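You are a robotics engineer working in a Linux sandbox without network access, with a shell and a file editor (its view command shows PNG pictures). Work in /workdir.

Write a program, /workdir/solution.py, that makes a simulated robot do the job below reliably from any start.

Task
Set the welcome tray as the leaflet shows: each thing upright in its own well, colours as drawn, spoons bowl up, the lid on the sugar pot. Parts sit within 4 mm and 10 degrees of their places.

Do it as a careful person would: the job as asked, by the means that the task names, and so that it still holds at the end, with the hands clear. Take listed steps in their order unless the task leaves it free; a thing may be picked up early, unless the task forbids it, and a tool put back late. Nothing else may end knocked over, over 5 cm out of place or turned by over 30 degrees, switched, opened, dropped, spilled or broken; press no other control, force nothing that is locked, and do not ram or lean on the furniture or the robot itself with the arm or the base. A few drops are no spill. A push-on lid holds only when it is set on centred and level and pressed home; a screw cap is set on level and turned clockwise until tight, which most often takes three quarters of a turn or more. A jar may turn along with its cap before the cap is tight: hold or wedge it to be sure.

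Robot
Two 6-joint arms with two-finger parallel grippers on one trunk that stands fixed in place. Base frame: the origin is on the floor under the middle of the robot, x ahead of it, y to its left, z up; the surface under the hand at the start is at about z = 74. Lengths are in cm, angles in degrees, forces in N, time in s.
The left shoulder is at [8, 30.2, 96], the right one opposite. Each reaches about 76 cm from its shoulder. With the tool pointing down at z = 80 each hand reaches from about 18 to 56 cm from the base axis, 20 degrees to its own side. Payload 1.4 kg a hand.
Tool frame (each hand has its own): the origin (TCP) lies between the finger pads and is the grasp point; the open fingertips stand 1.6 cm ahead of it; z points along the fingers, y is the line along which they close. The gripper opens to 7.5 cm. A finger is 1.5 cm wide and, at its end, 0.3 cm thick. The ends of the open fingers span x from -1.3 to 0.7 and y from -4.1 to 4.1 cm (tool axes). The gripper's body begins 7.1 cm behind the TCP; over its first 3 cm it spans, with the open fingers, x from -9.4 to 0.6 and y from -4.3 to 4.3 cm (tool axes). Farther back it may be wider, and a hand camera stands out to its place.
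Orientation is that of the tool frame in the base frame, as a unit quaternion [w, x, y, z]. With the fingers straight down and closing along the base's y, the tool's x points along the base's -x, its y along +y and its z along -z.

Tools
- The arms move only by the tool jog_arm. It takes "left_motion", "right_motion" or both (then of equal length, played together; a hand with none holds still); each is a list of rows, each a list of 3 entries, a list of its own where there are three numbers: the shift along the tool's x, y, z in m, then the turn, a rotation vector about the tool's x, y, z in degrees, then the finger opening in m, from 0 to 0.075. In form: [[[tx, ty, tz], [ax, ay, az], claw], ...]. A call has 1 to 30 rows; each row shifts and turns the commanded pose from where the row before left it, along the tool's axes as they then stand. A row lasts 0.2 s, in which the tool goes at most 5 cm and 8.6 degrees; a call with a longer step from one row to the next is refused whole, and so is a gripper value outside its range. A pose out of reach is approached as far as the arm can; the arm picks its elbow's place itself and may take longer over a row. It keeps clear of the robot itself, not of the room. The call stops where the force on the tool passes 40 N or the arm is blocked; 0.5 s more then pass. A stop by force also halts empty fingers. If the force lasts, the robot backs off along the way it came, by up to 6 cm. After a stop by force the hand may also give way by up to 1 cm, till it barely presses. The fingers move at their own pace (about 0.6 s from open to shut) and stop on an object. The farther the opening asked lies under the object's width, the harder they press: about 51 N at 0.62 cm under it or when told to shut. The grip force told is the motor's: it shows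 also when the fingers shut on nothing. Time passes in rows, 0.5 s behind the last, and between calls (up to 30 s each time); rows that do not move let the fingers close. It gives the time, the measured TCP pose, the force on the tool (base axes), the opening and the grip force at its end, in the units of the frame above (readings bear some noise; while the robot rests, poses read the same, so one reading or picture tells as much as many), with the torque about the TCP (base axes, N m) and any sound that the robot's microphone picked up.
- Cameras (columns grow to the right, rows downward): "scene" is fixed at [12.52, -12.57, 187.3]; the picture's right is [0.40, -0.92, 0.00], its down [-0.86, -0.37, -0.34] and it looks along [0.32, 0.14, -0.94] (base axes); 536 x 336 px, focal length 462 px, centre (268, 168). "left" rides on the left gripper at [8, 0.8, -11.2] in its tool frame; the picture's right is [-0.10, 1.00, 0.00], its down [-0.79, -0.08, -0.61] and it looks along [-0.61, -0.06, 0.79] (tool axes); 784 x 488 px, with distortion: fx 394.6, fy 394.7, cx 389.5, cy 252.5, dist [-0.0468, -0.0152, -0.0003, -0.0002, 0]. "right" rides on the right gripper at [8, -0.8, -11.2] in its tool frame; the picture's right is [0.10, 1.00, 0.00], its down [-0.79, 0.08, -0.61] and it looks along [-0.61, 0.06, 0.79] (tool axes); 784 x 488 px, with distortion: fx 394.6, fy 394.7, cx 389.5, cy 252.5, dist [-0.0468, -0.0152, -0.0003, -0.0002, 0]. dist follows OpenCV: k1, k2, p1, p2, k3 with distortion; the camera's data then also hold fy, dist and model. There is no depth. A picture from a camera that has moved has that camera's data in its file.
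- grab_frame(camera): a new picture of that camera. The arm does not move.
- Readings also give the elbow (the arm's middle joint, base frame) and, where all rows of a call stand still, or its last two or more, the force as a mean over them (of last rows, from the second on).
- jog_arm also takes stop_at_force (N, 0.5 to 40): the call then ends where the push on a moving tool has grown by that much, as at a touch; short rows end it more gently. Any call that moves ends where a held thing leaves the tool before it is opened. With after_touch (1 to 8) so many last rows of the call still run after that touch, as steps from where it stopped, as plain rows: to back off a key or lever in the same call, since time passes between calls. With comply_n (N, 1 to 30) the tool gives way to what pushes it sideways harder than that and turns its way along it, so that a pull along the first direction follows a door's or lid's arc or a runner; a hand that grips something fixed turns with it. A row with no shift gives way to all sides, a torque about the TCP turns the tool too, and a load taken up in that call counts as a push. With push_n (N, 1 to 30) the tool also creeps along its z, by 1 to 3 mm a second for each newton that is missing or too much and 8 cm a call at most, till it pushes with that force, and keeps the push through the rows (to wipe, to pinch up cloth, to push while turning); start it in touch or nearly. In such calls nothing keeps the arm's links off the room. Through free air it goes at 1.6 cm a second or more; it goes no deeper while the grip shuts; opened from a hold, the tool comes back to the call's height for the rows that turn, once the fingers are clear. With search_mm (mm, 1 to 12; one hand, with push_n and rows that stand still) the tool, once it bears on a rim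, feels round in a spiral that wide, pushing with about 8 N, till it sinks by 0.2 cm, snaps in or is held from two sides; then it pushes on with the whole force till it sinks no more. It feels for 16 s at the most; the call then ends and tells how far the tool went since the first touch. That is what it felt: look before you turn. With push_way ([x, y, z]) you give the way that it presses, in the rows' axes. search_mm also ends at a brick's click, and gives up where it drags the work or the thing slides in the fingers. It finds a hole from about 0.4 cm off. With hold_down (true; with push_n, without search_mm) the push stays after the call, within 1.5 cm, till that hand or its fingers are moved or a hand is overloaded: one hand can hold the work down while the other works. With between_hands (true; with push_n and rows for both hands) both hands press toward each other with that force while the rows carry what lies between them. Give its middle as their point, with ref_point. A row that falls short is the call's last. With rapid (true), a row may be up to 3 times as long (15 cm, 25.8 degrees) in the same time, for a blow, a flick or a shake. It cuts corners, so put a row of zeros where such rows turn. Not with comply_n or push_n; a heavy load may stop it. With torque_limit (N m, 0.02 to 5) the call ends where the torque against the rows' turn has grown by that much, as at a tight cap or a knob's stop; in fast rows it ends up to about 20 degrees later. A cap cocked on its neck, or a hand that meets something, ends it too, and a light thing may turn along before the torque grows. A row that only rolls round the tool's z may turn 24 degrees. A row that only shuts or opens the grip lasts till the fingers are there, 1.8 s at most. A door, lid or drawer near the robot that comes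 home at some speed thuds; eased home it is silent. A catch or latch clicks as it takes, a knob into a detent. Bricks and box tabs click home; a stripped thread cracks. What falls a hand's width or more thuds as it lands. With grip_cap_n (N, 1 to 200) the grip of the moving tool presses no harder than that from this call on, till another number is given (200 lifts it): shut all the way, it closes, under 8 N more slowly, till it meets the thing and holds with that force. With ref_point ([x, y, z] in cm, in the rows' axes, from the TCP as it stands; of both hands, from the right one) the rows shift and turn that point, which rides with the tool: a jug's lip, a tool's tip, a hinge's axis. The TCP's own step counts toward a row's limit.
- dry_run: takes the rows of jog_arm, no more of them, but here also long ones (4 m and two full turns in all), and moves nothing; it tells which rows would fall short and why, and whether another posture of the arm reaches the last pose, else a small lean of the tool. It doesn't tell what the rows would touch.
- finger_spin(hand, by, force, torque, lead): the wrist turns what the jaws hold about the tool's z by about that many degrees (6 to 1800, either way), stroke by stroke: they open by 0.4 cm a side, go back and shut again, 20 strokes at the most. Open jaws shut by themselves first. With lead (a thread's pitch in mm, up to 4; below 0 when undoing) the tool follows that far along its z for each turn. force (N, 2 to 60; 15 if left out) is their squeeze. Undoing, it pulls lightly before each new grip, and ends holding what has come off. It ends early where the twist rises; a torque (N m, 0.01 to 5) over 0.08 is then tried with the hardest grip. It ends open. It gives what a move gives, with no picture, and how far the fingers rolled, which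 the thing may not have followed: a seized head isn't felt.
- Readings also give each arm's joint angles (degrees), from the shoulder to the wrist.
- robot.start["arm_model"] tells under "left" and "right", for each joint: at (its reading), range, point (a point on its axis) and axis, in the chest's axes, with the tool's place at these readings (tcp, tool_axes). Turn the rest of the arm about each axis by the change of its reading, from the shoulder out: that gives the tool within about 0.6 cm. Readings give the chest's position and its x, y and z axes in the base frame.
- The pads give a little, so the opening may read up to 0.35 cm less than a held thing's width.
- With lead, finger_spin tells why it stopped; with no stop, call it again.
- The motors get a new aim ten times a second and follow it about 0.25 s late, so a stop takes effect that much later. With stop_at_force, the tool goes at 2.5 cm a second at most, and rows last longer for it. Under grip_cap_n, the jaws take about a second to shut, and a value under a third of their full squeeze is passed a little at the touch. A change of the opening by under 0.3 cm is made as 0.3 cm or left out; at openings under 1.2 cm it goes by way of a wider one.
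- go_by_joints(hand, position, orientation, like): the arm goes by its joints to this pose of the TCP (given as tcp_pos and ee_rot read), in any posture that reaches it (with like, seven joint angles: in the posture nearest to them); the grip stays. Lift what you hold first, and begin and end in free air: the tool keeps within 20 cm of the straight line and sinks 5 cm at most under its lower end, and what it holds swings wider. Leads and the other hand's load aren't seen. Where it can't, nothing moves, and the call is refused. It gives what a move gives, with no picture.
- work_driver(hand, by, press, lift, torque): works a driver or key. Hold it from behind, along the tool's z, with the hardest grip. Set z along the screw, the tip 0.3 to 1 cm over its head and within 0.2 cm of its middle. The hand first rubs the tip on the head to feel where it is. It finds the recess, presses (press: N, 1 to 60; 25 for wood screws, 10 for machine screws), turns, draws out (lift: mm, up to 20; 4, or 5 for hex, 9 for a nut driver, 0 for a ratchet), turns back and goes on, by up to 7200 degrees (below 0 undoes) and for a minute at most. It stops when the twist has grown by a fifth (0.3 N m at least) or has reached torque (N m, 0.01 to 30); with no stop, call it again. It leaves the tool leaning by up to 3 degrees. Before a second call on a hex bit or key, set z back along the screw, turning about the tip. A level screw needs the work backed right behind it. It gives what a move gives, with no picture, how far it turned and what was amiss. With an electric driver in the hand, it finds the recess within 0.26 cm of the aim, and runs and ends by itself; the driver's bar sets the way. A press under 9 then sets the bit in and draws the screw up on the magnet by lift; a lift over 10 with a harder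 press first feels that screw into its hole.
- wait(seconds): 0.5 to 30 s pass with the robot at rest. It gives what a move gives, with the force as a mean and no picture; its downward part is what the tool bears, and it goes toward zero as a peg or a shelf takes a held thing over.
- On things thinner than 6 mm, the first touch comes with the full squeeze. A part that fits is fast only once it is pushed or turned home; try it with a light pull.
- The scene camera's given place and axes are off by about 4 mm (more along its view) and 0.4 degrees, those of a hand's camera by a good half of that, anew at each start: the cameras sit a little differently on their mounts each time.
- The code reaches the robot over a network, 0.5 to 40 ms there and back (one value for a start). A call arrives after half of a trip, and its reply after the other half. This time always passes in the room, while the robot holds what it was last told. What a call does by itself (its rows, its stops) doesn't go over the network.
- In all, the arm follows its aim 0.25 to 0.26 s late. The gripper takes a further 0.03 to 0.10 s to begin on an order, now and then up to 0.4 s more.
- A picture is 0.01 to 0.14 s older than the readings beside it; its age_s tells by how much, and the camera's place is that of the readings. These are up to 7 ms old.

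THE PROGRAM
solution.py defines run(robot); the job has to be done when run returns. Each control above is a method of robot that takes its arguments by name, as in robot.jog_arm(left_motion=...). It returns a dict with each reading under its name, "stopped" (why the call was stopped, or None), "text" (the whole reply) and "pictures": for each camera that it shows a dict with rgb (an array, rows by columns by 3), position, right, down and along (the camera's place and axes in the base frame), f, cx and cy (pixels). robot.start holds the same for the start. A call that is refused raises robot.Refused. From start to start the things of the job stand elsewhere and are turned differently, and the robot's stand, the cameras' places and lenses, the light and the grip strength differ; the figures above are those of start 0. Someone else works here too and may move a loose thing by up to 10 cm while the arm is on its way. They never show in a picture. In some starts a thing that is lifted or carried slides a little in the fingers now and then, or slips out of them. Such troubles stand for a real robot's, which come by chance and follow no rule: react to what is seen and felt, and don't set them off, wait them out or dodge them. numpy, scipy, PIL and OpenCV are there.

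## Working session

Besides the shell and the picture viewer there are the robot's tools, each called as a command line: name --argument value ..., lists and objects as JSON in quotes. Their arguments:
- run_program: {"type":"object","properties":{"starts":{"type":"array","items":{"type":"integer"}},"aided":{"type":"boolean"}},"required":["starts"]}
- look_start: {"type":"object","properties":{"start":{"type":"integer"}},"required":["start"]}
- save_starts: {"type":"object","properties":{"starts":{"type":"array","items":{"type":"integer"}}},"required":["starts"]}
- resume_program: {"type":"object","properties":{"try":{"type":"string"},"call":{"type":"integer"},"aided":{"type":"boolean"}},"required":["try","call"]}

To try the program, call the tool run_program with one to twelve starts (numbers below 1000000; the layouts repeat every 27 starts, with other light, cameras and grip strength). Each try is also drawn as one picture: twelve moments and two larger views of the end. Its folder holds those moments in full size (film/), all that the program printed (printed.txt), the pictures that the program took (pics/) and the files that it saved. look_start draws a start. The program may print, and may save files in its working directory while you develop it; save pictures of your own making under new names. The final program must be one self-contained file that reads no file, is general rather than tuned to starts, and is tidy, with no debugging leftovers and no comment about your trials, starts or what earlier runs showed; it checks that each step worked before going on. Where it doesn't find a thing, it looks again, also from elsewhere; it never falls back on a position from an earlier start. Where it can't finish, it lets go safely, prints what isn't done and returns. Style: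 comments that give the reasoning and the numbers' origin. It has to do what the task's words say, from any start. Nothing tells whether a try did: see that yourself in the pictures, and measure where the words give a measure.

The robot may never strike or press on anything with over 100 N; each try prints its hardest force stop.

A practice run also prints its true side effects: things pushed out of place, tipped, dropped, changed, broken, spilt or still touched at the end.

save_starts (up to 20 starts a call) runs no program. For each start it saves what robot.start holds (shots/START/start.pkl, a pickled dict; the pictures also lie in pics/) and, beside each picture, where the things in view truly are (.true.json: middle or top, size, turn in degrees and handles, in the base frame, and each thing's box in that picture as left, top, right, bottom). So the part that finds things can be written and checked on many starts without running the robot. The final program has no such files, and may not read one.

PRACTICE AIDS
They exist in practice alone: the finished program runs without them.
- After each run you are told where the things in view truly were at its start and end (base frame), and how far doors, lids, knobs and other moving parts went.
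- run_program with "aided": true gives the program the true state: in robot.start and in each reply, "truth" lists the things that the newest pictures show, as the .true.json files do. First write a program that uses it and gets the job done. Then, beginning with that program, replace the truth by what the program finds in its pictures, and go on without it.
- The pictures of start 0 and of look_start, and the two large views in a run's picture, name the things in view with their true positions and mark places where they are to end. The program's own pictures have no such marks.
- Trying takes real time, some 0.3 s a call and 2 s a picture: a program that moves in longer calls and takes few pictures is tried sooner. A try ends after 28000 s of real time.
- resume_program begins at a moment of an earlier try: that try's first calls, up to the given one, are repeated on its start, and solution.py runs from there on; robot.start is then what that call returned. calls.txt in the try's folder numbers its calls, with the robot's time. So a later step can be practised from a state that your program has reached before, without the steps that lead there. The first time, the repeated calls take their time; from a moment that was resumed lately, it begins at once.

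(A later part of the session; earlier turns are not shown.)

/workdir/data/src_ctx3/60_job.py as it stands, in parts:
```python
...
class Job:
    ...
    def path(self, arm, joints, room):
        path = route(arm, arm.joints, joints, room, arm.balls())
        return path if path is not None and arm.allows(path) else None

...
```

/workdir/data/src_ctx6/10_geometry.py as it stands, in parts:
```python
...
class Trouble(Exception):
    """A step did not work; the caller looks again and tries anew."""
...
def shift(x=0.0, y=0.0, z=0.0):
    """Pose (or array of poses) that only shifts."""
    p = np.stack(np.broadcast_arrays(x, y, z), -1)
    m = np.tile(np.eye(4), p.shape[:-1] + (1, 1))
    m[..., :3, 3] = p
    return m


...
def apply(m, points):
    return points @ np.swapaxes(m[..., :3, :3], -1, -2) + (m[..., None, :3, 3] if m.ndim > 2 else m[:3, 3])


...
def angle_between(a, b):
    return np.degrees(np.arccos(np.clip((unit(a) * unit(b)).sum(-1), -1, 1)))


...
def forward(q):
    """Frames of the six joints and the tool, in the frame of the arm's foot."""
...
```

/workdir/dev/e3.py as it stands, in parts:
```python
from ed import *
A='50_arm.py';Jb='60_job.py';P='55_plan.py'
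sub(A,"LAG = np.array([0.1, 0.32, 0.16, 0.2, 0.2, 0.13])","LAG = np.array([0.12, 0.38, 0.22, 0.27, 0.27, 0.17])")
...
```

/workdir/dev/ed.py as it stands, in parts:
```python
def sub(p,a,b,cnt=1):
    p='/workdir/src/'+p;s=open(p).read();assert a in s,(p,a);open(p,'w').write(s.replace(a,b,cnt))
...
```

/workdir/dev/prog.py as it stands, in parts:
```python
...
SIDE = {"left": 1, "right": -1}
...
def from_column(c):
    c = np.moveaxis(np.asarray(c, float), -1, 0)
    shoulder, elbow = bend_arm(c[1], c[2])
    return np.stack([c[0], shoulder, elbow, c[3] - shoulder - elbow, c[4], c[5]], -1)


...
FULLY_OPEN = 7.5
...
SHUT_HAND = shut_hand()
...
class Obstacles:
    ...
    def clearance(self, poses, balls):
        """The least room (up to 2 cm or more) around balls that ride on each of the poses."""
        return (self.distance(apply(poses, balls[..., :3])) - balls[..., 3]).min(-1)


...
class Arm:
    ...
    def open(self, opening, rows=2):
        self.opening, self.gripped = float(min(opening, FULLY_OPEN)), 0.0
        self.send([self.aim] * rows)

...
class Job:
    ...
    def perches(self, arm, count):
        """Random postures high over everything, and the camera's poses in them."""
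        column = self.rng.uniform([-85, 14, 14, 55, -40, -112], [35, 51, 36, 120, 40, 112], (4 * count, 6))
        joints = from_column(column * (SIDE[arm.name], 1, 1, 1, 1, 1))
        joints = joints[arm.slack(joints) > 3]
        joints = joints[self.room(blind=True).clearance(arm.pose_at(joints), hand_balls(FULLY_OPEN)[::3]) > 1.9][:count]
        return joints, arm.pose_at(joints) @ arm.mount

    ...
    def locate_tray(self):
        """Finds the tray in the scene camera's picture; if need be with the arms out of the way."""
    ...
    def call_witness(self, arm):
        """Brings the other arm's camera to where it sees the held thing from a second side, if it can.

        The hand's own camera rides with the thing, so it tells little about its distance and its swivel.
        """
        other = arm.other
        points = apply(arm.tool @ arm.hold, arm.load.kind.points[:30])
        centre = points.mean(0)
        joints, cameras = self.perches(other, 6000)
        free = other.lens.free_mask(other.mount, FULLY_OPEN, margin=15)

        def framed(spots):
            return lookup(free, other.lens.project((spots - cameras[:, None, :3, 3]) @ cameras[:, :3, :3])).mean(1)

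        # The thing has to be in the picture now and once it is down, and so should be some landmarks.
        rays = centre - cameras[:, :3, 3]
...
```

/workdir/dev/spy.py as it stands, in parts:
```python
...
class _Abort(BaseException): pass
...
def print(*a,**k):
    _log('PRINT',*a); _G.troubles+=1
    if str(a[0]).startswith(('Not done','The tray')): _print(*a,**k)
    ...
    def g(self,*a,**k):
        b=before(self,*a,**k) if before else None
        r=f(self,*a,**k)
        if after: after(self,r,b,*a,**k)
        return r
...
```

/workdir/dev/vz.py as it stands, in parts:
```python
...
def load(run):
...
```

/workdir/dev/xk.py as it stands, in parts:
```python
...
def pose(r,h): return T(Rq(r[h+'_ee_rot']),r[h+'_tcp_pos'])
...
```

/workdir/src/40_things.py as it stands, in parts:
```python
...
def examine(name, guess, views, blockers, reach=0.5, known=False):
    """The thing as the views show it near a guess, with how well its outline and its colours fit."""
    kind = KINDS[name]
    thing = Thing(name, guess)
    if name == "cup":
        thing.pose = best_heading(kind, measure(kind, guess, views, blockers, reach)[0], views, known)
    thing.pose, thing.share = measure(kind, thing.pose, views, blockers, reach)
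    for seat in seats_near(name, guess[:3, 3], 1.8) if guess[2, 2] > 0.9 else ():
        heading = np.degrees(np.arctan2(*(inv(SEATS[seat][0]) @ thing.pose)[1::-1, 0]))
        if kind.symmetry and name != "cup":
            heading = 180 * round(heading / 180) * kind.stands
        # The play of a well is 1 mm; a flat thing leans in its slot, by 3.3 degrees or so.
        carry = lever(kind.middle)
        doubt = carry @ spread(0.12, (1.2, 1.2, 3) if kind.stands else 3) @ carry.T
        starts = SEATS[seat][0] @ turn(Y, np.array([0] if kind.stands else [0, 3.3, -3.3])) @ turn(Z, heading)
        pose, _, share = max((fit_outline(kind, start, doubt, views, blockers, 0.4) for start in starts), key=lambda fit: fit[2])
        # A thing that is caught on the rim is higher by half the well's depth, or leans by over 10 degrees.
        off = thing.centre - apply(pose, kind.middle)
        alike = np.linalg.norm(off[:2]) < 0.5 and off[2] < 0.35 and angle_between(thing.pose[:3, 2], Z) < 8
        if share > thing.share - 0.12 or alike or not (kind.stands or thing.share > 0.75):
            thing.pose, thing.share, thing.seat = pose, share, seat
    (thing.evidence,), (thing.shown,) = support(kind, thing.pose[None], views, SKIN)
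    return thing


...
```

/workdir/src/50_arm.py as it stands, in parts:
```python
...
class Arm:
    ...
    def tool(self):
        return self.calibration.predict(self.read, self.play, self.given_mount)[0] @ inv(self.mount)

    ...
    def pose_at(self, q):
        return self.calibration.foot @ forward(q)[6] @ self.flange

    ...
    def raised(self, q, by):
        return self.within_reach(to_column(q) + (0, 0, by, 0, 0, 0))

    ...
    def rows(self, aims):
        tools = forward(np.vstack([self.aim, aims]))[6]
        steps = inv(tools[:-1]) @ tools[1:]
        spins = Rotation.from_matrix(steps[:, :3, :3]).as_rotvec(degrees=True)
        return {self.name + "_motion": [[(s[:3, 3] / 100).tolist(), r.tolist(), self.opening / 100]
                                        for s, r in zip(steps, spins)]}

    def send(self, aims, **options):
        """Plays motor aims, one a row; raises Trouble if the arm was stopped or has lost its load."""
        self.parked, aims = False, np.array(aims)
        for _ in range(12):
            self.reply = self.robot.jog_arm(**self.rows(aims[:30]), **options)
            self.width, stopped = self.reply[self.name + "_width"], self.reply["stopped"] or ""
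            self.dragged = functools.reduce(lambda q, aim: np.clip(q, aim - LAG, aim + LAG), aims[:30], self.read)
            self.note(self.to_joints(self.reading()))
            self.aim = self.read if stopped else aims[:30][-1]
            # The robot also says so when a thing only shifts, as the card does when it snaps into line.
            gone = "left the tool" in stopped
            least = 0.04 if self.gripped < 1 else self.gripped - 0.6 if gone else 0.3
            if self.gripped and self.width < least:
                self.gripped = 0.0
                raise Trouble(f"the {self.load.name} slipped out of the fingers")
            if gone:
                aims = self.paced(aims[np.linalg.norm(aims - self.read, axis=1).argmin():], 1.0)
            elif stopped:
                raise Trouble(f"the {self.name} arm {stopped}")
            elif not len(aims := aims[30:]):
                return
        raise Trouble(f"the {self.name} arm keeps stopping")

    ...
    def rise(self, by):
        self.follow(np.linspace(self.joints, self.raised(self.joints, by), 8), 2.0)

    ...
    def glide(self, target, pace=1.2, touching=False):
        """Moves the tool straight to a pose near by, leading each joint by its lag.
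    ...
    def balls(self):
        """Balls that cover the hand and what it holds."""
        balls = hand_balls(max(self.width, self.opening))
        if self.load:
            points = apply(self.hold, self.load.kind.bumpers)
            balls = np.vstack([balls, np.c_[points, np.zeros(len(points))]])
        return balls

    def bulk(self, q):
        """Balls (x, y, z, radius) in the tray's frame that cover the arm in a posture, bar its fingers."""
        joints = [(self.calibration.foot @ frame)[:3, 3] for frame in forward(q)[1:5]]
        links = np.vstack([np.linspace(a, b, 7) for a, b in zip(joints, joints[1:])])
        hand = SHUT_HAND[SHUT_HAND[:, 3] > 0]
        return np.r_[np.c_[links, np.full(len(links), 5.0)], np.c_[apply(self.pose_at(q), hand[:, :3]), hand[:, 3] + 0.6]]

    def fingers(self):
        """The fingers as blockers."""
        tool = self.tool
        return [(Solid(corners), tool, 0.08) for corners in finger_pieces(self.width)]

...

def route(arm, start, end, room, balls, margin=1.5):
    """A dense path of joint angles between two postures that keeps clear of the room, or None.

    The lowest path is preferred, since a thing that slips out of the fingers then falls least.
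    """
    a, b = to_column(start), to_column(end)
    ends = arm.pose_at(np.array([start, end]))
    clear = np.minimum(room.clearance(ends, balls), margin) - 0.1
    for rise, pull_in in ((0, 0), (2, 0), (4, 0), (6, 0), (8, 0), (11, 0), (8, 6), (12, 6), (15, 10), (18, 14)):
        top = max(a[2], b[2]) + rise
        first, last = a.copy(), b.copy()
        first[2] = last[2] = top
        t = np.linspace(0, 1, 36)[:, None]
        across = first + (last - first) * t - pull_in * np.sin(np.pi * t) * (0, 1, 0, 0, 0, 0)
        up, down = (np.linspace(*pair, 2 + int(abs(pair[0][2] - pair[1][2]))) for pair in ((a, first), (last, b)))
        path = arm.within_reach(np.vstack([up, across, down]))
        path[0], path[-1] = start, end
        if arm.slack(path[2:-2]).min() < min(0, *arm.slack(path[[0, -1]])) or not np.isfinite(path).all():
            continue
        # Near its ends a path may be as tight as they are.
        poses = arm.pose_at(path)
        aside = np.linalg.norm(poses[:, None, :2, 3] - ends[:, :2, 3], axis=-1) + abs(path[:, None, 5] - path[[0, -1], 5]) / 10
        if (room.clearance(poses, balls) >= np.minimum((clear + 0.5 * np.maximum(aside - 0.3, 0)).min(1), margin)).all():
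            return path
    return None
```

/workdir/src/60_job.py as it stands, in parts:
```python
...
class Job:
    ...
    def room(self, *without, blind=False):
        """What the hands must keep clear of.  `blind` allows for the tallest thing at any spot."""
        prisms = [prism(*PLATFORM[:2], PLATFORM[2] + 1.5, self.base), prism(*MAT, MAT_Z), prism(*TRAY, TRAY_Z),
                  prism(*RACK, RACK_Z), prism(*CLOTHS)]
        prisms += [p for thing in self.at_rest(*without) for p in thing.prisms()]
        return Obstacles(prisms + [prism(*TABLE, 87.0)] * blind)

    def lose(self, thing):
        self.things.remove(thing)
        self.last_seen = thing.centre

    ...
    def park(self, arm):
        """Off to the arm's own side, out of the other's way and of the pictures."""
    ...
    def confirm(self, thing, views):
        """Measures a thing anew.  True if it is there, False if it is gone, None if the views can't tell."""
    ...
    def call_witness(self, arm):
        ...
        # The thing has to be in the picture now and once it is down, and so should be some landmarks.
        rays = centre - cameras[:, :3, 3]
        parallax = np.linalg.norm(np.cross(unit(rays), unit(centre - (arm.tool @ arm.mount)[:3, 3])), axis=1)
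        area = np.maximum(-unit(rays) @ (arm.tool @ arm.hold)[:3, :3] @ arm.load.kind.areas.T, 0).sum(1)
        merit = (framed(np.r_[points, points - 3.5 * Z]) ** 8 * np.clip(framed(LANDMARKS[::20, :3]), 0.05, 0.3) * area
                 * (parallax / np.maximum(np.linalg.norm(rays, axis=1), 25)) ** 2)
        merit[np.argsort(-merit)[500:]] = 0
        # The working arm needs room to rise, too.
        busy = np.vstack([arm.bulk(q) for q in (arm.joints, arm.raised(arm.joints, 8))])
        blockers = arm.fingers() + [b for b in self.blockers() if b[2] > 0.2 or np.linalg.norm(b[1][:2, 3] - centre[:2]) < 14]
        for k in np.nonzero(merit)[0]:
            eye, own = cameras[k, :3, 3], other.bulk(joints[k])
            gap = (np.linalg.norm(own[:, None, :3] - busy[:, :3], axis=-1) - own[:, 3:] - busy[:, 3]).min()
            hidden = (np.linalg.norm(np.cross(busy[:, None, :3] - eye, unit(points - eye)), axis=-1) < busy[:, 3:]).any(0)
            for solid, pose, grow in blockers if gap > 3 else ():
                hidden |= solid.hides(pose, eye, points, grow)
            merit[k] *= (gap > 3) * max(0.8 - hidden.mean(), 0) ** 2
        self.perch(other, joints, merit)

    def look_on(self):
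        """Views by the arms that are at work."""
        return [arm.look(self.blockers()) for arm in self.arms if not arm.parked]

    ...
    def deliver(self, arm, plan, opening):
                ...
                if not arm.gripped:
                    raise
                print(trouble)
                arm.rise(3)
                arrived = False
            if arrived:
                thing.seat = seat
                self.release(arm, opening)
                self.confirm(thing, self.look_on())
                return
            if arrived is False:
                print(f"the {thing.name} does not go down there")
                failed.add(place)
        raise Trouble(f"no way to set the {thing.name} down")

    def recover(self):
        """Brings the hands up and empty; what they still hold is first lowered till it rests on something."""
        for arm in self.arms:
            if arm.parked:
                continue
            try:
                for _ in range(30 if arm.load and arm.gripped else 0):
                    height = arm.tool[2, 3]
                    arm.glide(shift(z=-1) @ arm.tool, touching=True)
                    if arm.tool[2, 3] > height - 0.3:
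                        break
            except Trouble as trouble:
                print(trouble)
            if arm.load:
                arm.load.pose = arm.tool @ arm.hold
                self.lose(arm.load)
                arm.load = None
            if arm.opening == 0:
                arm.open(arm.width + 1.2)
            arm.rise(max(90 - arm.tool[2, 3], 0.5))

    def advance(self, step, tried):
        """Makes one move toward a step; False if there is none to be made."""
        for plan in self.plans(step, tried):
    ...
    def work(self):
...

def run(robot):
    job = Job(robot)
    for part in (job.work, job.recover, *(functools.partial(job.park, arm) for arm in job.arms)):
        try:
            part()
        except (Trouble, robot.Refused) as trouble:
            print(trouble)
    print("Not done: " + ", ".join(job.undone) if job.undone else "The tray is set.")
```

```bash
cd /workdir/dev; cat > /tmp/t1.py <<'E'
import pickle,sys,numpy as np
np.set_printoptions(precision=2,suppress=True,linewidth=200)
run=sys.argv[1];a,b=map(int,sys.argv[2:4])
f=open(f'/workdir/runs/{run}/log.pkl','rb');n=0
while n<b:
    name,kw,r=pickle.load(f)
    if name in('start','note'): continue
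    n+=1
    if n<a or name!='jog_arm': continue
    s='left' if 'left_motion' in kw else 'right';m=kw[s+'_motion']
    print(n,s,np.sum([x[0] for x in m],0)*100,np.sum([x[1] for x in m],0), r[s+'_joint angles'], r[s+'_tcp_pos'], r[('right' if s=='left' else 'left')+'_tcp_pos'])
    print('   ',r.get('text','')[:400].replace('\n',' | '))
E
python /tmp/t1.py 025_start2 152 162; grep -n -B8 -A8 "fell short" ../runs/025_start2/log.txt | cut -c1-200 | head -60
```

```text
152 left [-1.37  0.22 -3.23] [-0.21 -0.15  0.22] [31.7, 56.0, 0.0, 54.2, 56.2, 70.5, -54.9] [49.25, 0.72, 83.72] [46.47, -8.38, 93.37]
    t: 256.4 | left_tcp_pos: [49.25, 0.72, 83.72] | left_ee_rot: [0.148, 0.686, 0.698, -0.142] | left_contact_force: [0.8, 0.1, -0.5] | left_moment: [0.01, 0.0, 0.03] | left_width: 3.82 | left_finger_force: 0.1 | left_joint angles: [31.7, 56.0, 0.0, 54.2, 56.2, 70.5, -54.9] | left_elbow: [26.31, 17.4, 110.79] | right_tcp_pos: [46.47, -8.38, 93.37] | right_ee_rot: [0.076, 0.059, 0.925, 0.367] | right_contact_force: [-0.3, -
153 left [-1.12 -0.13 -2.72] [ 0.42  0.29 -0.26] [31.6, 56.0, 0.0, 49.5, 64.6, 72.9, -55.1] [48.54, 2.09, 85.58] [46.44, -7.66, 94.32]
    t: 258.2 | left_tcp_pos: [48.54, 2.09, 85.58] | left_ee_rot: [0.115, 0.686, 0.707, -0.128] | left_contact_force: [-4.2, 2.4, -4.1] | left_moment: [0.16, -0.02, 0.01] | left_width: 3.82 | left_finger_force: 0.0 | left_joint angles: [31.6, 56.0, 0.0, 49.5, 64.6, 72.9, -55.1] | left_elbow: [26.31, 17.5, 110.8] | right_tcp_pos: [46.44, -7.66, 94.32] | right_ee_rot: [0.073, 0.053, 0.914, 0.395] | right_contact_force: [-0.7,
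154 right [-0.18  0.44 -0.59] [ 0.09 -0.37 -0.12] [13.1, 30.0, 0.0, 86.9, 37.5, 49.8, 29.4] [46.44, -7.92, 94.58] [48.54, 1.73, 85.65]
    t: 259.3 | left_tcp_pos: [48.54, 1.73, 85.65] | left_ee_rot: [0.12, 0.686, 0.705, -0.134] | left_contact_force: [-4.1, 2.5, -3.1] | left_moment: [0.08, -0.01, 0.0] | left_width: 3.82 | left_finger_force: 0.0 | left_joint angles: [31.7, 56.0, 0.0, 49.4, 64.1, 72.0, -55.1] | left_elbow: [26.31, 17.5, 110.8] | right_tcp_pos: [46.44, -7.92, 94.58] | right_ee_rot: [0.073, 0.055, 0.917, 0.387] | right_contact_force: [-0.8, -
155 left [-1.53 -0.21 -4.45] [ 0.01  0.   -0.  ] [31.3, 57.8, 0.0, 38.5, 75.7, 74.4, -55.4] [48.44, 3.06, 88.83] [46.77, -7.15, 96.97]
    t: 261.1 | left_tcp_pos: [48.44, 3.06, 88.83] | left_ee_rot: [0.096, 0.685, 0.712, -0.118] | left_contact_force: [-2.8, 3.5, -9.4] | left_moment: [0.38, -0.11, 0.02] | left_width: 3.82 | left_finger_force: 0.1 | left_joint angles: [31.3, 57.8, 0.0, 38.5, 75.7, 74.4, -55.4] | left_elbow: [26.8, 17.38, 110.11] | right_tcp_pos: [46.77, -7.15, 96.97] | right_ee_rot: [0.087, 0.043, 0.903, 0.419] | right_contact_force: [-1.1
157 right [ -1.15 -41.07 -24.94] [ 48.53 -17.44  30.69] [-50.5, 4.2, 0.0, 98.2, 69.8, 88.0, -1.7] [24.2, -51.38, 98.56] [48.66, 1.73, 90.74]
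    t: 265.7 | left_tcp_pos: [48.66, 1.73, 90.74] | left_ee_rot: [0.128, 0.687, 0.702, -0.137] | left_contact_force: [0.1, 0.6, -0.9] | left_moment: [0.11, -0.01, 0.01] | left_width: 3.82 | left_finger_force: 0.0 | left_joint angles: [31.4, 56.5, 0.0, 37.0, 75.3, 71.4, -55.4] | left_elbow: [26.5, 17.51, 110.59] | right_tcp_pos: [24.2, -51.38, 98.56] | right_ee_rot: [0.069, 0.411, 0.909, -0.014] | right_contact_force: [1.3,
161 left [19.65  6.89 -5.97] [-20.42 -16.55 -37.59] [3.9, 21.4, 0.0, 107.3, 19.3, 63.5, -34.7] [49.37, 21.83, 88.17] [24.19, -51.38, 98.55]
    t: 268.5 | left_tcp_pos: [49.37, 21.83, 88.17] | left_ee_rot: [0.317, 0.368, 0.863, -0.141] | left_contact_force: [0.7, -0.9, 1.2] | left_moment: [0.03, 0.04, 0.01] | left_width: 4.22 | left_finger_force: 0.1 | left_joint angles: [3.9, 21.4, 0.0, 107.3, 19.3, 63.5, -34.7] | left_elbow: [17.61, 29.18, 120.59] | right_tcp_pos: [24.19, -51.38, 98.55] | right_ee_rot: [0.069, 0.411, 0.909, -0.014] | right_contact_force: [1.
162 left [-1.26 -0.04 -1.51] [ 0.  0. -0.] [3.8, 20.6, 0.0, 105.7, 22.7, 63.3, -34.6] [49.11, 21.9, 89.14] [24.19, -51.37, 98.55]
    t: 270.1 | left_tcp_pos: [49.11, 21.9, 89.14] | left_ee_rot: [0.31, 0.366, 0.865, -0.145] | left_contact_force: [0.0, -0.7, -1.3] | left_moment: [0.02, -0.04, 0.02] | left_width: 4.22 | left_finger_force: 0.1 | left_joint angles: [3.8, 20.6, 0.0, 105.7, 22.7, 63.3, -34.6] | left_elbow: [17.28, 29.3, 120.71] | right_tcp_pos: [24.19, -51.37, 98.55] | right_ee_rot: [0.069, 0.411, 0.909, -0.014] | right_contact_force: [0.7
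108- 145    glide [ 0.03 -0.01 -0.5 ] miss [ 0.03  0.1  -0.02] 0.4 [ 6.09  8.53 76.67]
109- 146    glide [-0.03 -0.1  -1.  ] miss [0.01 0.06 0.07] 0.3 [ 6.06  8.48 75.74]
110- 147    glide [-0.01 -0.06 -0.5 ] miss [0.02 0.05 0.49] 0.3 [ 6.06  8.47 75.73]
111- 148   pic 39 right 174/0.94 d0.01,0.02
112- 149   pic 40 left 209/0.89 d0.03,0.01
113- 149   load  s0.90 w2.12 dh [ 0.04  0.    0.    0.25 -0.07  0.03] foot [ 6.06  8.38 75.76] err[ 0.02  0.1  -0.04] tilt 0/1
114- 149  DOWN True [ 0.01 -0.02 -0.04]
115- 152    glide [-0.01 -0.    3.  ] miss [ 0.03  0.04 -0.26] 0.4 
116: 153 PRINT green tea: the left arm fell short
117- 155 ===== yellow tea cpu 54
118- 159 PICK yellow tea left [ 5.43 30.6  78.41] lean 36 w2.2 site [0.  0.  5.4] [ -4.  29.  24.  10. -24.  37.]
119: 161 PRINT yellow tea: the left arm fell short
120- 164 PICK yellow tea left [ 5.43 30.6  78.41] lean 24 w2.2 site [-0.   -1.15  4.6 ] [ -6.  34.  15.  24. -16.  38.]
121- 167   pic 41 left 345/0.79 d0.02,0.12
122- 167   confirm yellow tea True  c0.80 s1.00 d0.03  err[-0.03  0.   -0.01] tilt 0/0
123- 167   confirm milk True  c0.63 s0.88 d0.04  err[-0.05  0.03  0.01] tilt 0/0
124- 170   pic 42 left 218/0.74 d0.01,0.01
125- 170   confirm yellow tea True  c0.87 s0.98 d0.01  err[-0.03 -0.01 -0.02] tilt 0/0
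126- 170   confirm milk True  c0.64 s0.87 d0.01  err[-0.06  0.03  0.01] tilt 0/0
127- 171    glide [-0.02  0.15 -0.51] miss [-0.07  0.07 -0.03] 0.2 
```

```bash
cd /workdir; cat src/55_plan.py; sed -n '/kinemat/,$p' src/10_geometry.py | head -90
```

```text
# ------------------------------------------------------------------------------------ planning

# The tool's angle from a thing's axis; when it is positive, the camera's side is the lower one.
# Only -35 and 55 to 62 clear the table both while a thing lies and once it stands.
LEANS = (-150, -120, -90, -60, -35, -28, -15, 0, 12, 24, 36, 46, 55, 62, 75, 90, 120, 150)
GRIP = [("tool", float, (4, 4)), ("width", float), ("span", float), ("cost", float)]
PAD = np.array([-0.2, 0, 0.6])   # the middle of the part of the pads that grips
TAKE, RELEASE = 1.0, 0.6         # by how much the fingers have to open beyond a thing's width, at least
CARD_PINCH = 9.8                 # the fingertips pinch the top 1.4 cm of the card, about this height
SLANT = 0.6                      # the sine of the steepest line along which the fingers may close


def grips(headings, width, heights, leans=LEANS, asides=(0,), depths=(PAD[2],), span=None, cost=0.0):
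    """Tool poses in a thing's frame; of each list of places the first is the best.

    The pads hold the thing `width` apart, at the tool's z `depths`; on the way they pass its `span`.
    """
    return np.array([(shift(z=height) @ turn(Z, heading) @ shift(aside) @ turn(Y, 180 - lean) @ shift(-PAD[0], 0, -depth),
                      width, span or width, cost + 0.6 * i + 0.5 * abs(aside) + k)
                     for heading, lean, aside, (i, height), (k, depth)
                     in itertools.product(headings, leans, asides, enumerate(heights), enumerate(depths))], GRIP)


def carton_grips(depth, width, heights):
    return np.r_[grips([0], width, heights, depths=(0.6, 1.1)),
                 grips([90], depth, heights, asides=(0, width / 4, -width / 4))]


GRIPS = {
    **{name: carton_grips(2.2, 4.6, (4.6, 5.4, 3.4)) for name in KINDS if "tea" in name},
    "shortbread": carton_grips(1.6, 3.0, (5.6, 6.5, 4.0)),
    "milk": np.r_[grips([0], 4.2, (4.9, 4.0)), grips([0], 2.85, [8.55], cost=3)],
    "card": grips([90, 270], 0.2, [CARD_PINCH + 0.3], leans=(-15, 0, 12), span=1.0),
    **{name: grips([0], 4.0, (3.3, 3.8, 2.5)) for name in KINDS if "jam" in name},
    "pot": grips([0], 5.2, (3.0, 3.4)),
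    "lid": grips([0], 1.3, [2.3], depths=[1.05]),
    "spoon": grips([0, 180], 2.1, [9.0]),
    **{name: grips([0], 3.4, (2.7, 2.2, 1.7), depths=(0.6, 1.1), span=3.6) for name in KINDS if "capsule" in name},
    "cup": grips(np.arange(0, 360, 15), 5.7, (4.4, 3.4)),
}


def way_up(tools, up=Z):
    """The steepest direction in which the fingers can leave a thing."""
    closing = tools[..., :3, 1]
    return unit(up - closing * (closing @ up)[..., None])


@functools.lru_cache(maxsize=None)
def usable_grips(name, up):
    """Which grips the open hand can take from above, if `up` is that direction in the thing's frame."""
    kind, tools, up = KINDS[name], GRIPS[name]["tool"], unit(np.array(up))
    usable = (tools[:, :3, 2] @ up < -0.2) & (abs(tools[:, :3, 1] @ up) < SLANT)
    balls = hand_balls(GRIPS[name]["span"][usable] + TAKE)
    centres, way = apply(tools[usable], balls[..., :3]), way_up(tools[usable], up)
    depth = np.full(centres.shape[:2], -np.inf)
    for height in (0, 0.7, 1.5, 2.5, 4, 6, 8):
        points = centres + height * way[:, None]
        near = np.linalg.norm(points - kind.middle, axis=-1) < kind.size + balls[..., 3] + 0.3
        for solid in kind.solids:
            depth[near] = np.maximum(depth[near], solid.depth(points[near]))
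    usable[usable] = (depth + balls[..., 3]).max(1, initial=-1) < -0.15
    return usable


def equivalents(kind, poses):
    """The poses spun about the thing's own axis in all ways that look the same."""
    return (poses[..., None, :, :] @ turn(Z, np.linspace(0, 360, kind.symmetry or 24, endpoint=False))).reshape(-1, 4, 4)


def askew(seat, tilt, lean=0.0):
    """The pose that the card would have in line with fingers of that tilt, while it has that lean in its slot.

    The card is held by its faces, and with the tool upright the slots are often out of reach.
    So the tool tilts away from the robot, and the card stands askew between the fingers.
    """
    return SEATS[seat][0] @ turn(Y, -lean) @ shift(z=CARD_PINCH) @ turn(Y, lean - tilt) @ shift(z=-CARD_PINCH)


def swung(tool, angle):
    """The tool turned away from the robot about the wrist; a degree is 0.4 cm at the fingers and 0.6 at the card's foot."""
    wrist = apply(tool, -(HAND + WRIST) * Z)
    return shift(*wrist) @ turn(Y, -angle) @ shift(*-wrist) @ tool


def on_free_spots(kind, attitudes, room):
    """The attitudes set down on the freest spots of the mat."""
    points = grid(*[np.arange(low + 2.5, high - 2.4, 1.0) for low, high in MAT], [85.0])
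    walls = Obstacles([(*p[:6], 100) for p in room.prisms if p[6] > MAT_Z])
    merit = walls.distance(points) - 0.002 * abs(points[:, 1]) + 0.002 * points[:, 0]
    places = []
    for _ in range(20 if attitudes else 0):
        spot = points[merit.argmax()]
        merit[np.linalg.norm(points - spot, axis=1) < 6] = -np.inf
        poses = lowered(kind, shift(*spot) @ np.array(attitudes) @ shift(*-kind.middle))
        plans = apply(poses, kind.bumpers) * (1, 1, 0) + (0, 0, 85)
        places += list(poses[(walls.distance(plans).min(1) > 0.9) & inside(plans, MAT, -0.5).all(1)])
    return places


def headings(pose):
    """A pose's attitude, turned about the vertical in steps of 30 degrees."""
    return list(turn(Z, np.arange(0, 360, 30)) @ shift(*-pose[:3, 3]) @ pose)


def resting_places(thing, room):
    """Where a thing may wait for another grip: upright if it can stand, and lying if it lies."""
    kind = thing.kind
    attitudes = headings(np.eye(4))[:12 // (kind.symmetry or 12) * kind.stands]
    if thing.pose[2, 2] < 0.7:
        attitudes += headings(levelled(kind, thing.pose)[0] if thing.pose[2, 2] > -0.7 else kind.rests[1])
    return on_free_spots(kind, attitudes, room)


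def rate(arm, tools, openings, room, fussy, margin=1.0):
    """Joint angles and costs of tool poses; `fussy` weighs the lean, which spoils the camera's view.

    A pose needs 1.5 degrees to the joints' stops and 1.7 mm of room, times the `margin`.
    """
    joints = arm.solve(tools)
    slack = arm.slack(joints)
    i = np.nonzero(slack > 1.5 * margin)[0]
    slack[i] = np.minimum(slack[i], arm.slack(arm.solve(shift(z=3) @ tools[i])) + 2)
    i = np.nonzero(slack > 1.5 * margin)[0]
    cost = np.full(len(tools), np.inf)
    for part in np.array_split(i, 1 + len(i) // 3000):
        gap = np.minimum(room.clearance(tools[part], hand_balls(openings[part])), 1.5)
        lean = np.degrees(np.arctan2(-tools[part, 2, 0], -tools[part, 2, 2]))
        awkward = fussy[part] * (np.maximum(abs(lean - 10) - 15, 0) / 12) ** 2 + 8 * tools[part, 2, 1] ** 2
        cost[part] = np.where(gap > 0.17 * margin, 1.2 / np.maximum(gap, 0.1) - 0.8 + 12 / (slack[part] + 1) + awkward, np.inf)
    return joints, cost


class Plan:
    """The cheapest chain of moves that brings a thing to one of its goals.

    A place is a set of equivalent poses: where the thing is, its goal, or a resting place.  The
    table lists which arm can hold it at which pose with which grip; a move joins two rows that
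    share arm and grip.
    """
    START, GOAL = 0, 1
    MOVE = 10.0                   # the cost of one more move, against that of tight or awkward ones
    ROW = [("arm", int), ("pose", int), ("grip", int), ("joints", float, 6), ("cost", float)]

    def __init__(self, thing, goals, seat, arms, room, tried):
        """The `goals` are poses, in that `seat` if any; rows like those already `tried` cost more."""
        self.thing, self.arms, self.room, self.tried, self.grips = thing, arms, room, tried, GRIPS[thing.name]
        self.seats = {self.START: thing.seat, self.GOAL: seat}
        places = [[(thing.pose, 0.0)], [(pose, 0.0) for pose in goals]] + [[(pose, 0.0)] for pose in resting_places(thing, room)]
        for k, name in self.seats.items():
            if name and thing.name == "card":
                places[k] = [(askew(name, tilt), tilt / (1 + 4 * k)) for tilt in range(12 * k, 37, 1 + k)]
        entries = [(same, k, price) for k, place in enumerate(places) for pose, price in place
                   for same in equivalents(thing.kind, pose)]
        self.poses, self.place, self.price = (np.array(column) for column in zip(*entries))
        self.fussy = np.where(self.place == self.GOAL, 1.0, 0.6)
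        self.table = self.rows(self.place <= self.GOAL)
        self.searched = False
        self.solve()

    def rows(self, which):
        usable = np.zeros((len(self.poses), len(self.grips)), bool)
        for k in np.nonzero(which)[0]:
            usable[k] = usable_grips(self.thing.name, tuple((self.poses[k, 2, :3] * 25).round() + 0.0))
        pose, grip = np.nonzero(usable)
        tools = self.poses[pose] @ self.grips["tool"][grip]
        openings = self.grips["span"][grip] + np.where(self.place[pose] == self.GOAL, RELEASE, TAKE)
        tables = []
        for k, arm in enumerate(self.arms):
            joints, cost = rate(arm, tools, openings, self.room, self.fussy[pose])
            table = np.zeros(len(pose), self.ROW)
            table["arm"], table["pose"], table["grip"] = k, pose, grip
            table["joints"], table["cost"] = joints, cost + self.price[pose]
            tables.append(table[np.isfinite(cost)])
        table = np.concatenate(tables)
        for row in self.tried:
            table["cost"][self.like(table, row)] += 6
        return table

    @staticmethod
    def like(table, row):
        return (table["arm"] == row["arm"]) & (abs(table["joints"] - row["joints"]).max(1, initial=0) < 8)

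    def solve(self):
        """Finds the cost to go from each place; resting places count only if there's no easy direct move."""
        t = self.table
        place = self.place[t["pose"]]
        self.to_go = np.full(self.place.max() + 1, np.inf)
        self.to_go[self.GOAL] = 0
        for _ in range(5):
            self.arrive = np.where(place == self.START, np.inf, t["cost"] + self.to_go[place])
            finish = np.full((len(self.arms), len(self.grips)), np.inf)
            np.minimum.at(finish, (t["arm"], t["grip"]), self.arrive)
            self.leave = self.MOVE + t["cost"] + self.grips["cost"][t["grip"]] + finish[t["arm"], t["grip"]]
            np.minimum.at(self.to_go, place, self.leave)
        self.cost = self.to_go[self.START]
        if self.cost > 2 * self.MOVE + 2 and not self.searched:
            self.searched = True
            self.table = np.r_[t, self.rows(self.place > self.GOAL)]
            self.solve()

    def first_move(self):
        """The table's rows for taking the thing and for setting it down."""
        t = self.table
        take = t[np.where(self.place[t["pose"]] == self.START, self.leave, np.inf).argmin()]
        return take, t[np.where((t["arm"] == take["arm"]) & (t["grip"] == take["grip"]), self.arrive, np.inf).argmin()]

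    def forbid(self, row):
        """Strikes out a row that proved impossible, and all with nearly the same posture."""
        self.table = self.table[~self.like(self.table, row)]
        self.solve()

    def targets(self, arm, opening, room):
        """Where to set the thing down as it really lies in the hand: pose, joint angles and place, best first."""
        # Setting it down anywhere, or back where it was, or however it hangs, is better than letting it fall.
        anyhow = on_free_spots(self.thing.kind, headings(arm.tool @ arm.hold), room)
        poses, place = np.array([*self.poses, *anyhow]), np.r_[self.place, np.full(len(anyhow), -1)]
        price = np.r_[self.price + np.minimum(self.to_go, 100)[self.place] + 100 * (self.place == self.START), np.full(len(anyhow), 1000)]
        tools = poses @ inv(arm.hold)
        joints, cost = rate(arm, tools, np.full(len(tools), opening), room, np.r_[self.fussy, np.zeros(len(anyhow))], 0.1)
        cost += price
        cost[(tools[:, 2, 2] > -0.1) | (abs(tools[:, 2, 1]) > SLANT)] = np.inf
        return [(poses[k], joints[k], place[k]) for k in np.argsort(cost)[:np.isfinite(cost).sum()]]
# -------------------------------------------------------------------------------- kinematics
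# Link lengths and ranges are those of robot.start["arm_model"].  The joints are counted here
# the same way for both arms: swing (to the left), shoulder, elbow, wrist pitch, wrist side
# swing (to the left) and roll; with all of them at zero the tool points straight ahead.

SIDE = {"left": 1, "right": -1}
UPPER_ARM, FOREARM, ELBOW_OFFSET, WRIST, HAND, CRANK = 26.4, 24.5, 6.0, 7.4, 16.63, 4.4
REACH = UPPER_ARM + np.hypot(FOREARM, ELBOW_OFFSET)
# The elbow is kept 21 degrees from straight (which is at -76): there a few millimetres of
# reach make several degrees, also at the wrist, which therefore keeps 3 degrees from its stop.
JOINT_LOW = np.array([-125.0, -85, -55, -88, -85, -118])
JOINT_HIGH = np.array([125.0, 116, 84, 85, 85, 118])
TOOL_AT_ZERO = shift(HAND, 0, -CRANK) @ turn(Y, 90)


def forward(q):
    """Frames of the six joints and the tool, in the frame of the arm's foot."""
    q = np.moveaxis(np.asarray(q, float), -1, 0)
    frames = [turn(Z, q[0])]
    for offset, axis, angle in (((2, 0, 0), Y, q[1]), ((0, 0, UPPER_ARM), Y, q[2]),
                                ((FOREARM, 0, ELBOW_OFFSET), Y, q[3]), ((WRIST, 0, 0), Z, q[4]),
                                ((0, 0, 0), X, q[5])):
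        frames.append(frames[-1] @ shift(*offset) @ turn(axis, angle))
    return frames + [frames[-1] @ TOOL_AT_ZERO]


def bend_arm(out, up):
    """Shoulder and elbow angles that bring the wrist so far out and up; NaN beyond reach."""
    lower = REACH - UPPER_ARM
    with np.errstate(invalid="ignore"):
        bend = np.arccos((out ** 2 + up ** 2 - UPPER_ARM ** 2 - lower ** 2) / (2 * UPPER_ARM * lower))
    shoulder = np.arctan2(out, up) - np.arctan2(lower * np.sin(bend), UPPER_ARM + lower * np.cos(bend))
    return np.degrees(shoulder), np.degrees(bend + np.arctan2(ELBOW_OFFSET, FOREARM)) - 90


def inverse(tool):
    """Joint angles for tool poses in the frame of the arm's foot; NaN beyond reach."""
    x, z = tool[..., :3, 0], tool[..., :3, 2]
    w = tool[..., :3, 3] - HAND * z - CRANK * x
    swing = np.arctan2(w[..., 1], w[..., 0])
    out = np.stack([np.cos(swing), np.sin(swing), 0 * swing], -1)
    pitch = np.arctan2(-z[..., 2], (z * out).sum(-1))
    side = np.arcsin(np.clip((z * np.cross(Z, out)).sum(-1), -1, 1))
    shoulder, elbow = bend_arm((w * out).sum(-1) - 2 - WRIST * np.cos(pitch), w[..., 2] + WRIST * np.sin(pitch))
    unrolled = -np.sin(pitch)[..., None] * out - np.cos(pitch)[..., None] * Z
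    roll = np.arctan2((x * np.cross(z, unrolled)).sum(-1), (x * unrolled).sum(-1))
    swing, pitch, side, roll = np.degrees([swing, pitch, side, roll])
    return np.stack([swing, shoulder, elbow, pitch - shoulder - elbow, side, roll], -1)


def to_column(q):
    """Joint angles as swing, wrist out, wrist up, tool pitch, side swing, roll: good for paths."""
    q = np.moveaxis(np.asarray(q, float), -1, 0)
    a, b = np.radians(q[1]), np.radians(q[1] + q[2])
    out = UPPER_ARM * np.sin(a) + FOREARM * np.cos(b) + ELBOW_OFFSET * np.sin(b)
    up = UPPER_ARM * np.cos(a) - FOREARM * np.sin(b) + ELBOW_OFFSET * np.cos(b)
    return np.stack([q[0], out, up, q[1] + q[2] + q[3], q[4], q[5]], -1)


def from_column(c):
    c = np.moveaxis(np.asarray(c, float), -1, 0)
    shoulder, elbow = bend_arm(c[1], c[2])
    return np.stack([c[0], shoulder, elbow, c[3] - shoulder - elbow, c[4], c[5]], -1)
```

```bash
cd /workdir/dev; cat > tch.py <<'E'
# did an idle arm get moved by the other one?
import pickle,sys,numpy as np,glob
def rd(r): return r if '/' in r else '/workdir/runs/'+r if 'start' in r else sorted(glob.glob(f'/workdir/runs/*_start{r}'))[-1]
for run in sys.argv[1:]:
    f=open(rd(run)+'/log.pkl','rb');n=0;last={};out=[];moved={}
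    while True:
        try: name,kw,r=pickle.load(f)
        except EOFError: break
        if name in('start','note'): continue
        n+=1
        if name!='jog_arm' or not isinstance(r,dict): continue
        s='left' if 'left_motion' in kw else 'right';o='right' if s=='left' else 'left'
        if o in last:
            d=np.linalg.norm(np.array(r[o+'_tcp_pos'])-last[o])
            if d>(0.45 if moved.get(o) else 0.15): out.append(f'{n}:{o[0]}{d:.1f}')
        moved={s:True}
        for a in('left','right'): last[a]=np.array(r[a+'_tcp_pos'])
    print(rd(run).split('/')[-1],n,' '.join(out))
E
python tch.py $(ls ../runs | grep -E "^0(2[2-9]|3)")
```

```text
022_start14 995 
022_start2 1202 
022_start5 1098 
023_start2 121 
023_start6 121 
024_start6 384 
024_start8 235 
024_start9 445 
025_start2 1097 153:r1.2 155:r2.5 157:l2.3
025_start8 1018 
026_start2 257 219:r1.4 245:r1.1
026_start8 246 
027_start8 0 
028_start8 98 
029_start8 60 
030_start8 317 
031_start8 292 
032_start8 395 
```

```bash
cd /workdir/dev; cat ed.py; grep -n "bulk" ../src/*.py; cat > /tmp/e1.py <<'E'
from ed import *
sub('40_things.py','''        # A thing that is caught on the rim is higher by half the well's depth, or leans by over 10 degrees.
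        off = thing.centre - apply(pose, kind.middle)
        alike = np.linalg.norm(off[:2]) < 0.5 and off[2] < 0.35 and angle_between(thing.pose[:3, 2], Z) < 8
''','''        # A thing that is caught on the rim is higher by half the well's depth, or both leans and is higher.
        off = thing.centre - apply(pose, kind.middle)
        alike = np.linalg.norm(off[:2]) < 0.5 and off[2] < (0.35 if angle_between(thing.pose[:3, 2], Z) < 8 else 0.1)
''')
sub('50_arm.py','''    def bulk(self, q):
        """Balls (x, y, z, radius) in the tray's frame that cover the arm in a posture, bar its fingers."""
        joints = [(self.calibration.foot @ frame)[:3, 3] for frame in forward(q)[1:5]]
        links = np.vstack([np.linspace(a, b, 7) for a, b in zip(joints, joints[1:])])
        hand = SHUT_HAND[SHUT_HAND[:, 3] > 0]
        return np.r_[np.c_[links, np.full(len(links), 5.0)], np.c_[apply(self.pose_at(q), hand[:, :3]), hand[:, 3] + 0.6]]
''','''    def body(self, q):
        """The centres, in the tray's frame, and the radii of balls that cover the arm and its load in postures."""
        joints = [(self.calibration.foot @ frame)[..., :3, 3] for frame in forward(q)[1:5]]
        links = [np.linspace(a, b, 7, axis=-2) for a, b in zip(joints, joints[1:])]
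        hand = self.balls()
        return np.concatenate([*links, apply(self.pose_at(q), hand[:, :3])], -2), np.r_[[5.0] * 21, hand[:, 3] + 0.6]

    def bulk(self, q):
        """Those balls (x, y, z, radius) in one posture that hide more than the fingers do."""
        centres, radii = self.body(q)
        return np.c_[centres, radii][radii > 0.6]

    def apart(self, postures, others):
        """For each posture the least gap to the other arm in any of its postures."""
        (centres, radii), (far, sizes) = self.body(postures), self.other.body(others)
        return np.array([(cdist(own, far.reshape(-1, 3)) - radii[:, None] - np.tile(sizes, len(others))).min() for own in centres])
''')
sub('50_arm.py','''def route(arm, start, end, room, balls, margin=1.5):
    """A dense path of joint angles between two postures that keeps clear of the room, or None.
''','''def route(arm, start, end, room, balls, margin=1.5):
    """A dense path of joint angles between two postures that keeps clear of the room and the other arm, or None.
''')
sub('50_arm.py','''        if (room.clearance(poses, balls) >= np.minimum((clear + 0.5 * np.maximum(aside - 0.3, 0)).min(1), margin)).all():
            return path
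''','''        if (room.clearance(poses, balls) >= np.minimum((clear + 0.5 * np.maximum(aside - 0.3, 0)).min(1), margin)).all():
            # The controller keeps the links apart, but not the fingers and the cameras.
            gaps = arm.apart(path, arm.other.joints[None])
            if gaps.min() > min(gaps[0] - 0.3, margin):
                return path
''')
sub('60_job.py','''        busy = np.vstack([arm.bulk(q) for q in (arm.joints, arm.raised(arm.joints, 8))])
''','''        work = np.array([arm.raised(arm.joints, height) for height in (-4, 0, 4, 8)])
        busy, likely = np.vstack([arm.bulk(q) for q in work[1::2]]), np.nonzero(merit)[0]
''')
sub('60_job.py','''        for k in np.nonzero(merit)[0]:
            eye, own = cameras[k, :3, 3], other.bulk(joints[k])
            gap = (np.linalg.norm(own[:, None, :3] - busy[:, :3], axis=-1) - own[:, 3:] - busy[:, 3]).min()
''','''        for k, gap in zip(likely, other.apart(joints[likely], work)):
            eye = cameras[k, :3, 3]
''')
sub('60_job.py','''                self.confirm(thing, self.look_on())
                return
''','''                self.confirm(thing, self.look_on())
                self.park(arm.other)
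                return
''')
sub('60_job.py','''        """Brings the hands up and empty; what they still hold is first lowered till it rests on something."""
        for arm in self.arms:
            if arm.parked:
                continue
            try:
                for _ in range(30 if arm.load and arm.gripped else 0):
                    height = arm.tool[2, 3]
                    arm.glide(shift(z=-1) @ arm.tool, touching=True)
                    if arm.tool[2, 3] > height - 0.3:
                        break
            except Trouble as trouble:
                print(trouble)
            if arm.load:
                arm.load.pose = arm.tool @ arm.hold
                self.lose(arm.load)
                arm.load = None
            if arm.opening == 0:
                arm.open(arm.width + 1.2)
            arm.rise(max(90 - arm.tool[2, 3], 0.5))
''','''        """Brings the hands up and empty; what they still hold is first lowered till it rests on something."""
        upper, lower = sorted(self.arms, key=lambda arm: (bool(arm.load), -arm.tool[2, 3]))
        for move in (lambda: self.withdraw(upper), lambda: self.park(upper), lambda: self.ground(lower), lambda: self.withdraw(lower)):
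            attempt(move)

    def ground(self, arm):
        for _ in range(30 if arm.load and arm.gripped else 0):
            height = arm.tool[2, 3]
            arm.glide(shift(z=-1) @ arm.tool, touching=True)
            if arm.tool[2, 3] > height - 0.3:
                break

    def withdraw(self, arm):
        if arm.load:
            arm.load.pose = arm.tool @ arm.hold
            self.lose(arm.load)
            arm.load = None
        if arm.opening == 0:
            arm.open(arm.width + 1.2)
        if arm.tool[2, 3] < 89:
            arm.rise(90 - arm.tool[2, 3])
''')
sub('60_job.py','''def run(robot):
    job = Job(robot)
    for part in (job.work, job.recover, *(functools.partial(job.park, arm) for arm in job.arms)):
        try:
            part()
        except (Trouble, robot.Refused) as trouble:
            print(trouble)
''','''def attempt(action, *arguments):
    """Does something whose failure must not keep the rest from being done."""
    try:
        action(*arguments)
    except Trouble as trouble:
        print(trouble)


def run(robot):
    job = Job(robot)
    attempt(job.work)
    job.recover()
    for arm in job.arms:
        attempt(job.park, arm)
''')
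sub('60_job.py','''        for move in (lambda: self.withdraw(upper), lambda: self.park(upper), lambda: self.ground(lower), lambda: self.withdraw(lower)):
            attempt(move)
''','''        for action, arm in ((self.withdraw, upper), (self.park, upper), (self.ground, lower), (self.withdraw, lower)):
            attempt(action, arm)
''')
sub('50_arm.py','''            self.reply = self.robot.jog_arm(**self.rows(aims[:30]), **options)
''','''            try:
                self.reply = self.robot.jog_arm(**self.rows(aims[:30]), **options)
            except self.robot.Refused as refusal:
                raise Trouble(f"the {self.name} arm refuses: {refusal}") from refusal
''')
E
PYTHONPATH=. python /tmp/e1.py; sed -n 1,50p ../src/10_geometry.py; grep -n "attempt" ../src/*.py
```

```text
def sub(p,a,b,cnt=1):
    p='/workdir/src/'+p;s=open(p).read();assert a in s,(p,a);open(p,'w').write(s.replace(a,b,cnt))
def span(p,a,b,new):
    p='/workdir/src/'+p;s=open(p).read();i=s.index(a);j=s.index(b,i) if b else len(s);open(p,'w').write(s[:i]+new+s[j:])
../src/50_arm.py:290:    def bulk(self, q):
../src/50_arm.py:311:            (ball[:3] + ball[3] * SIGHTS[::5], 0) for ball in other.bulk(other.joints))
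../src/60_job.py:238:        busy = np.vstack([arm.bulk(q) for q in (arm.joints, arm.raised(arm.joints, 8))])
../src/60_job.py:241:            eye, own = cameras[k, :3, 3], other.bulk(joints[k])
"""Sets the welcome tray as its leaflet shows.

The tray is the measuring standard: its wells have a known layout, so every picture that shows
some of it tells where the hand's camera truly is.  These sightings calibrate each arm while it
works.  Things are found by colour and measured by fitting their outlines.  A planner chooses a
grip that suits both the place where a thing stands and its well; where there is none (the thing
lies on its side, or only the other arm reaches the well) it sets the thing down on the mat first.

Lengths are in cm and angles in degrees.  Poses are 4 x 4 matrices in the tray's frame: origin
under the tray's middle, axes and heights as in the base frame.  A small displacement is six
numbers: a shift, then a rotation vector about the pose's own origin, both along the tray's axes.
"""
import copy
import functools
import itertools

import cv2
import numpy as np
from scipy.spatial import ConvexHull
from scipy.spatial.transform import Rotation

X, Y, Z = np.eye(3)


class Trouble(Exception):
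    """A step did not work; the caller looks again and tries anew."""


# ---------------------------------------------------------------------------------- geometry

def turn(axis, angle):
    """Pose (or array of poses) that turns about a unit axis."""
    a = np.radians(np.asarray(angle, float))[..., None, None]
    k = np.zeros((4, 4))
    k[:3, :3] = skew(axis)
    return np.eye(4) + np.sin(a) * k + (1 - np.cos(a)) * (k @ k)


def shift(x=0.0, y=0.0, z=0.0):
    """Pose (or array of poses) that only shifts."""
    p = np.stack(np.broadcast_arrays(x, y, z), -1)
    m = np.tile(np.eye(4), p.shape[:-1] + (1, 1))
    m[..., :3, 3] = p
    return m


def skew(v):
    return np.array([[0, -v[2], v[1]], [v[2], 0, -v[0]], [-v[1], v[0], 0.0]])


../src/60_job.py:432:        for attempt in range(5):
../src/60_job.py:440:                arm.stir(0.35 + 0.05 * attempt)
../src/60_job.py:496:        for attempt in range(8):
../src/60_job.py:577:            attempt(action, arm)
../src/60_job.py:653:def attempt(action, *arguments):
../src/60_job.py:663:    attempt(job.work)
../src/60_job.py:666:        attempt(job.park, arm)
```

```bash
cd /workdir/dev; cat > /tmp/e1.py <<'E'
from ed import *
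sub('10_geometry.py','from scipy.spatial.transform','from scipy.spatial.distance import cdist\nfrom scipy.spatial.transform')
sub('60_job.py','attempt(action, arm)','try_to(action, arm)')
sub('60_job.py','def attempt(','def try_to(')
sub('60_job.py','attempt(job.work)','try_to(job.work)')
sub('60_job.py','attempt(job.park','try_to(job.park')
sub('60_job.py','''        other = arm.other
        points = apply(arm.tool''','''        other = arm.other
        other.opening = FULLY_OPEN
        points = apply(arm.tool''')
E
PYTHONPATH=. python /tmp/e1.py; python build.py rec spy; cat build.py; cat > /tmp/t2.py <<'E'
import pickle,sys,time,numpy as np
sys.path.insert(0,'/workdir/dev')
import prog as P
S=pickle.load(open('/workdir/shots/2/start.pkl','rb'))
class R: start=S; Refused=Exception
J=P.Job(R); J.locate_tray()
a=J.arms[0]
q,c=J.perches(a,500)
t=time.process_time();g=a.apart(q,np.array([a.other.joints]*4));print(g.shape,g.min(),np.median(g),time.process_time()-t)
print(a.bulk(a.joints).shape)
for arm in J.arms:
    pk=P.from_column([50,27,27,80,0,0])*(P.SIDE[arm.name],1,1,1,1,1)
    t=time.process_time();p=P.route(arm,arm.joints,pk,J.room(blind=True),arm.balls());print(None if p is None else (len(p),arm.apart(p,arm.other.joints[None]).min()),time.process_time()-t)
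E
OMP_NUM_THREADS=1 python /tmp/t2.py
```

```text
import sys,glob
parts=sorted(glob.glob('/workdir/src/*.py'))
s=''.join(open(p).read() for p in parts)
open('/workdir/dev/prog.py','w').write(s)
for t in sys.argv[1:]: s+='\n\n'+open(f'/workdir/dev/{t}.py').read()
open('/workdir/solution.py','w').write(s)
(500,) -5.239563128917828 18.19025487011363 0.33597919600000026
(48, 4)
(41, np.float64(14.838058194855833)) 0.01963684600000004
(41, np.float64(14.838058194855833)) 0.020004715999999867
```

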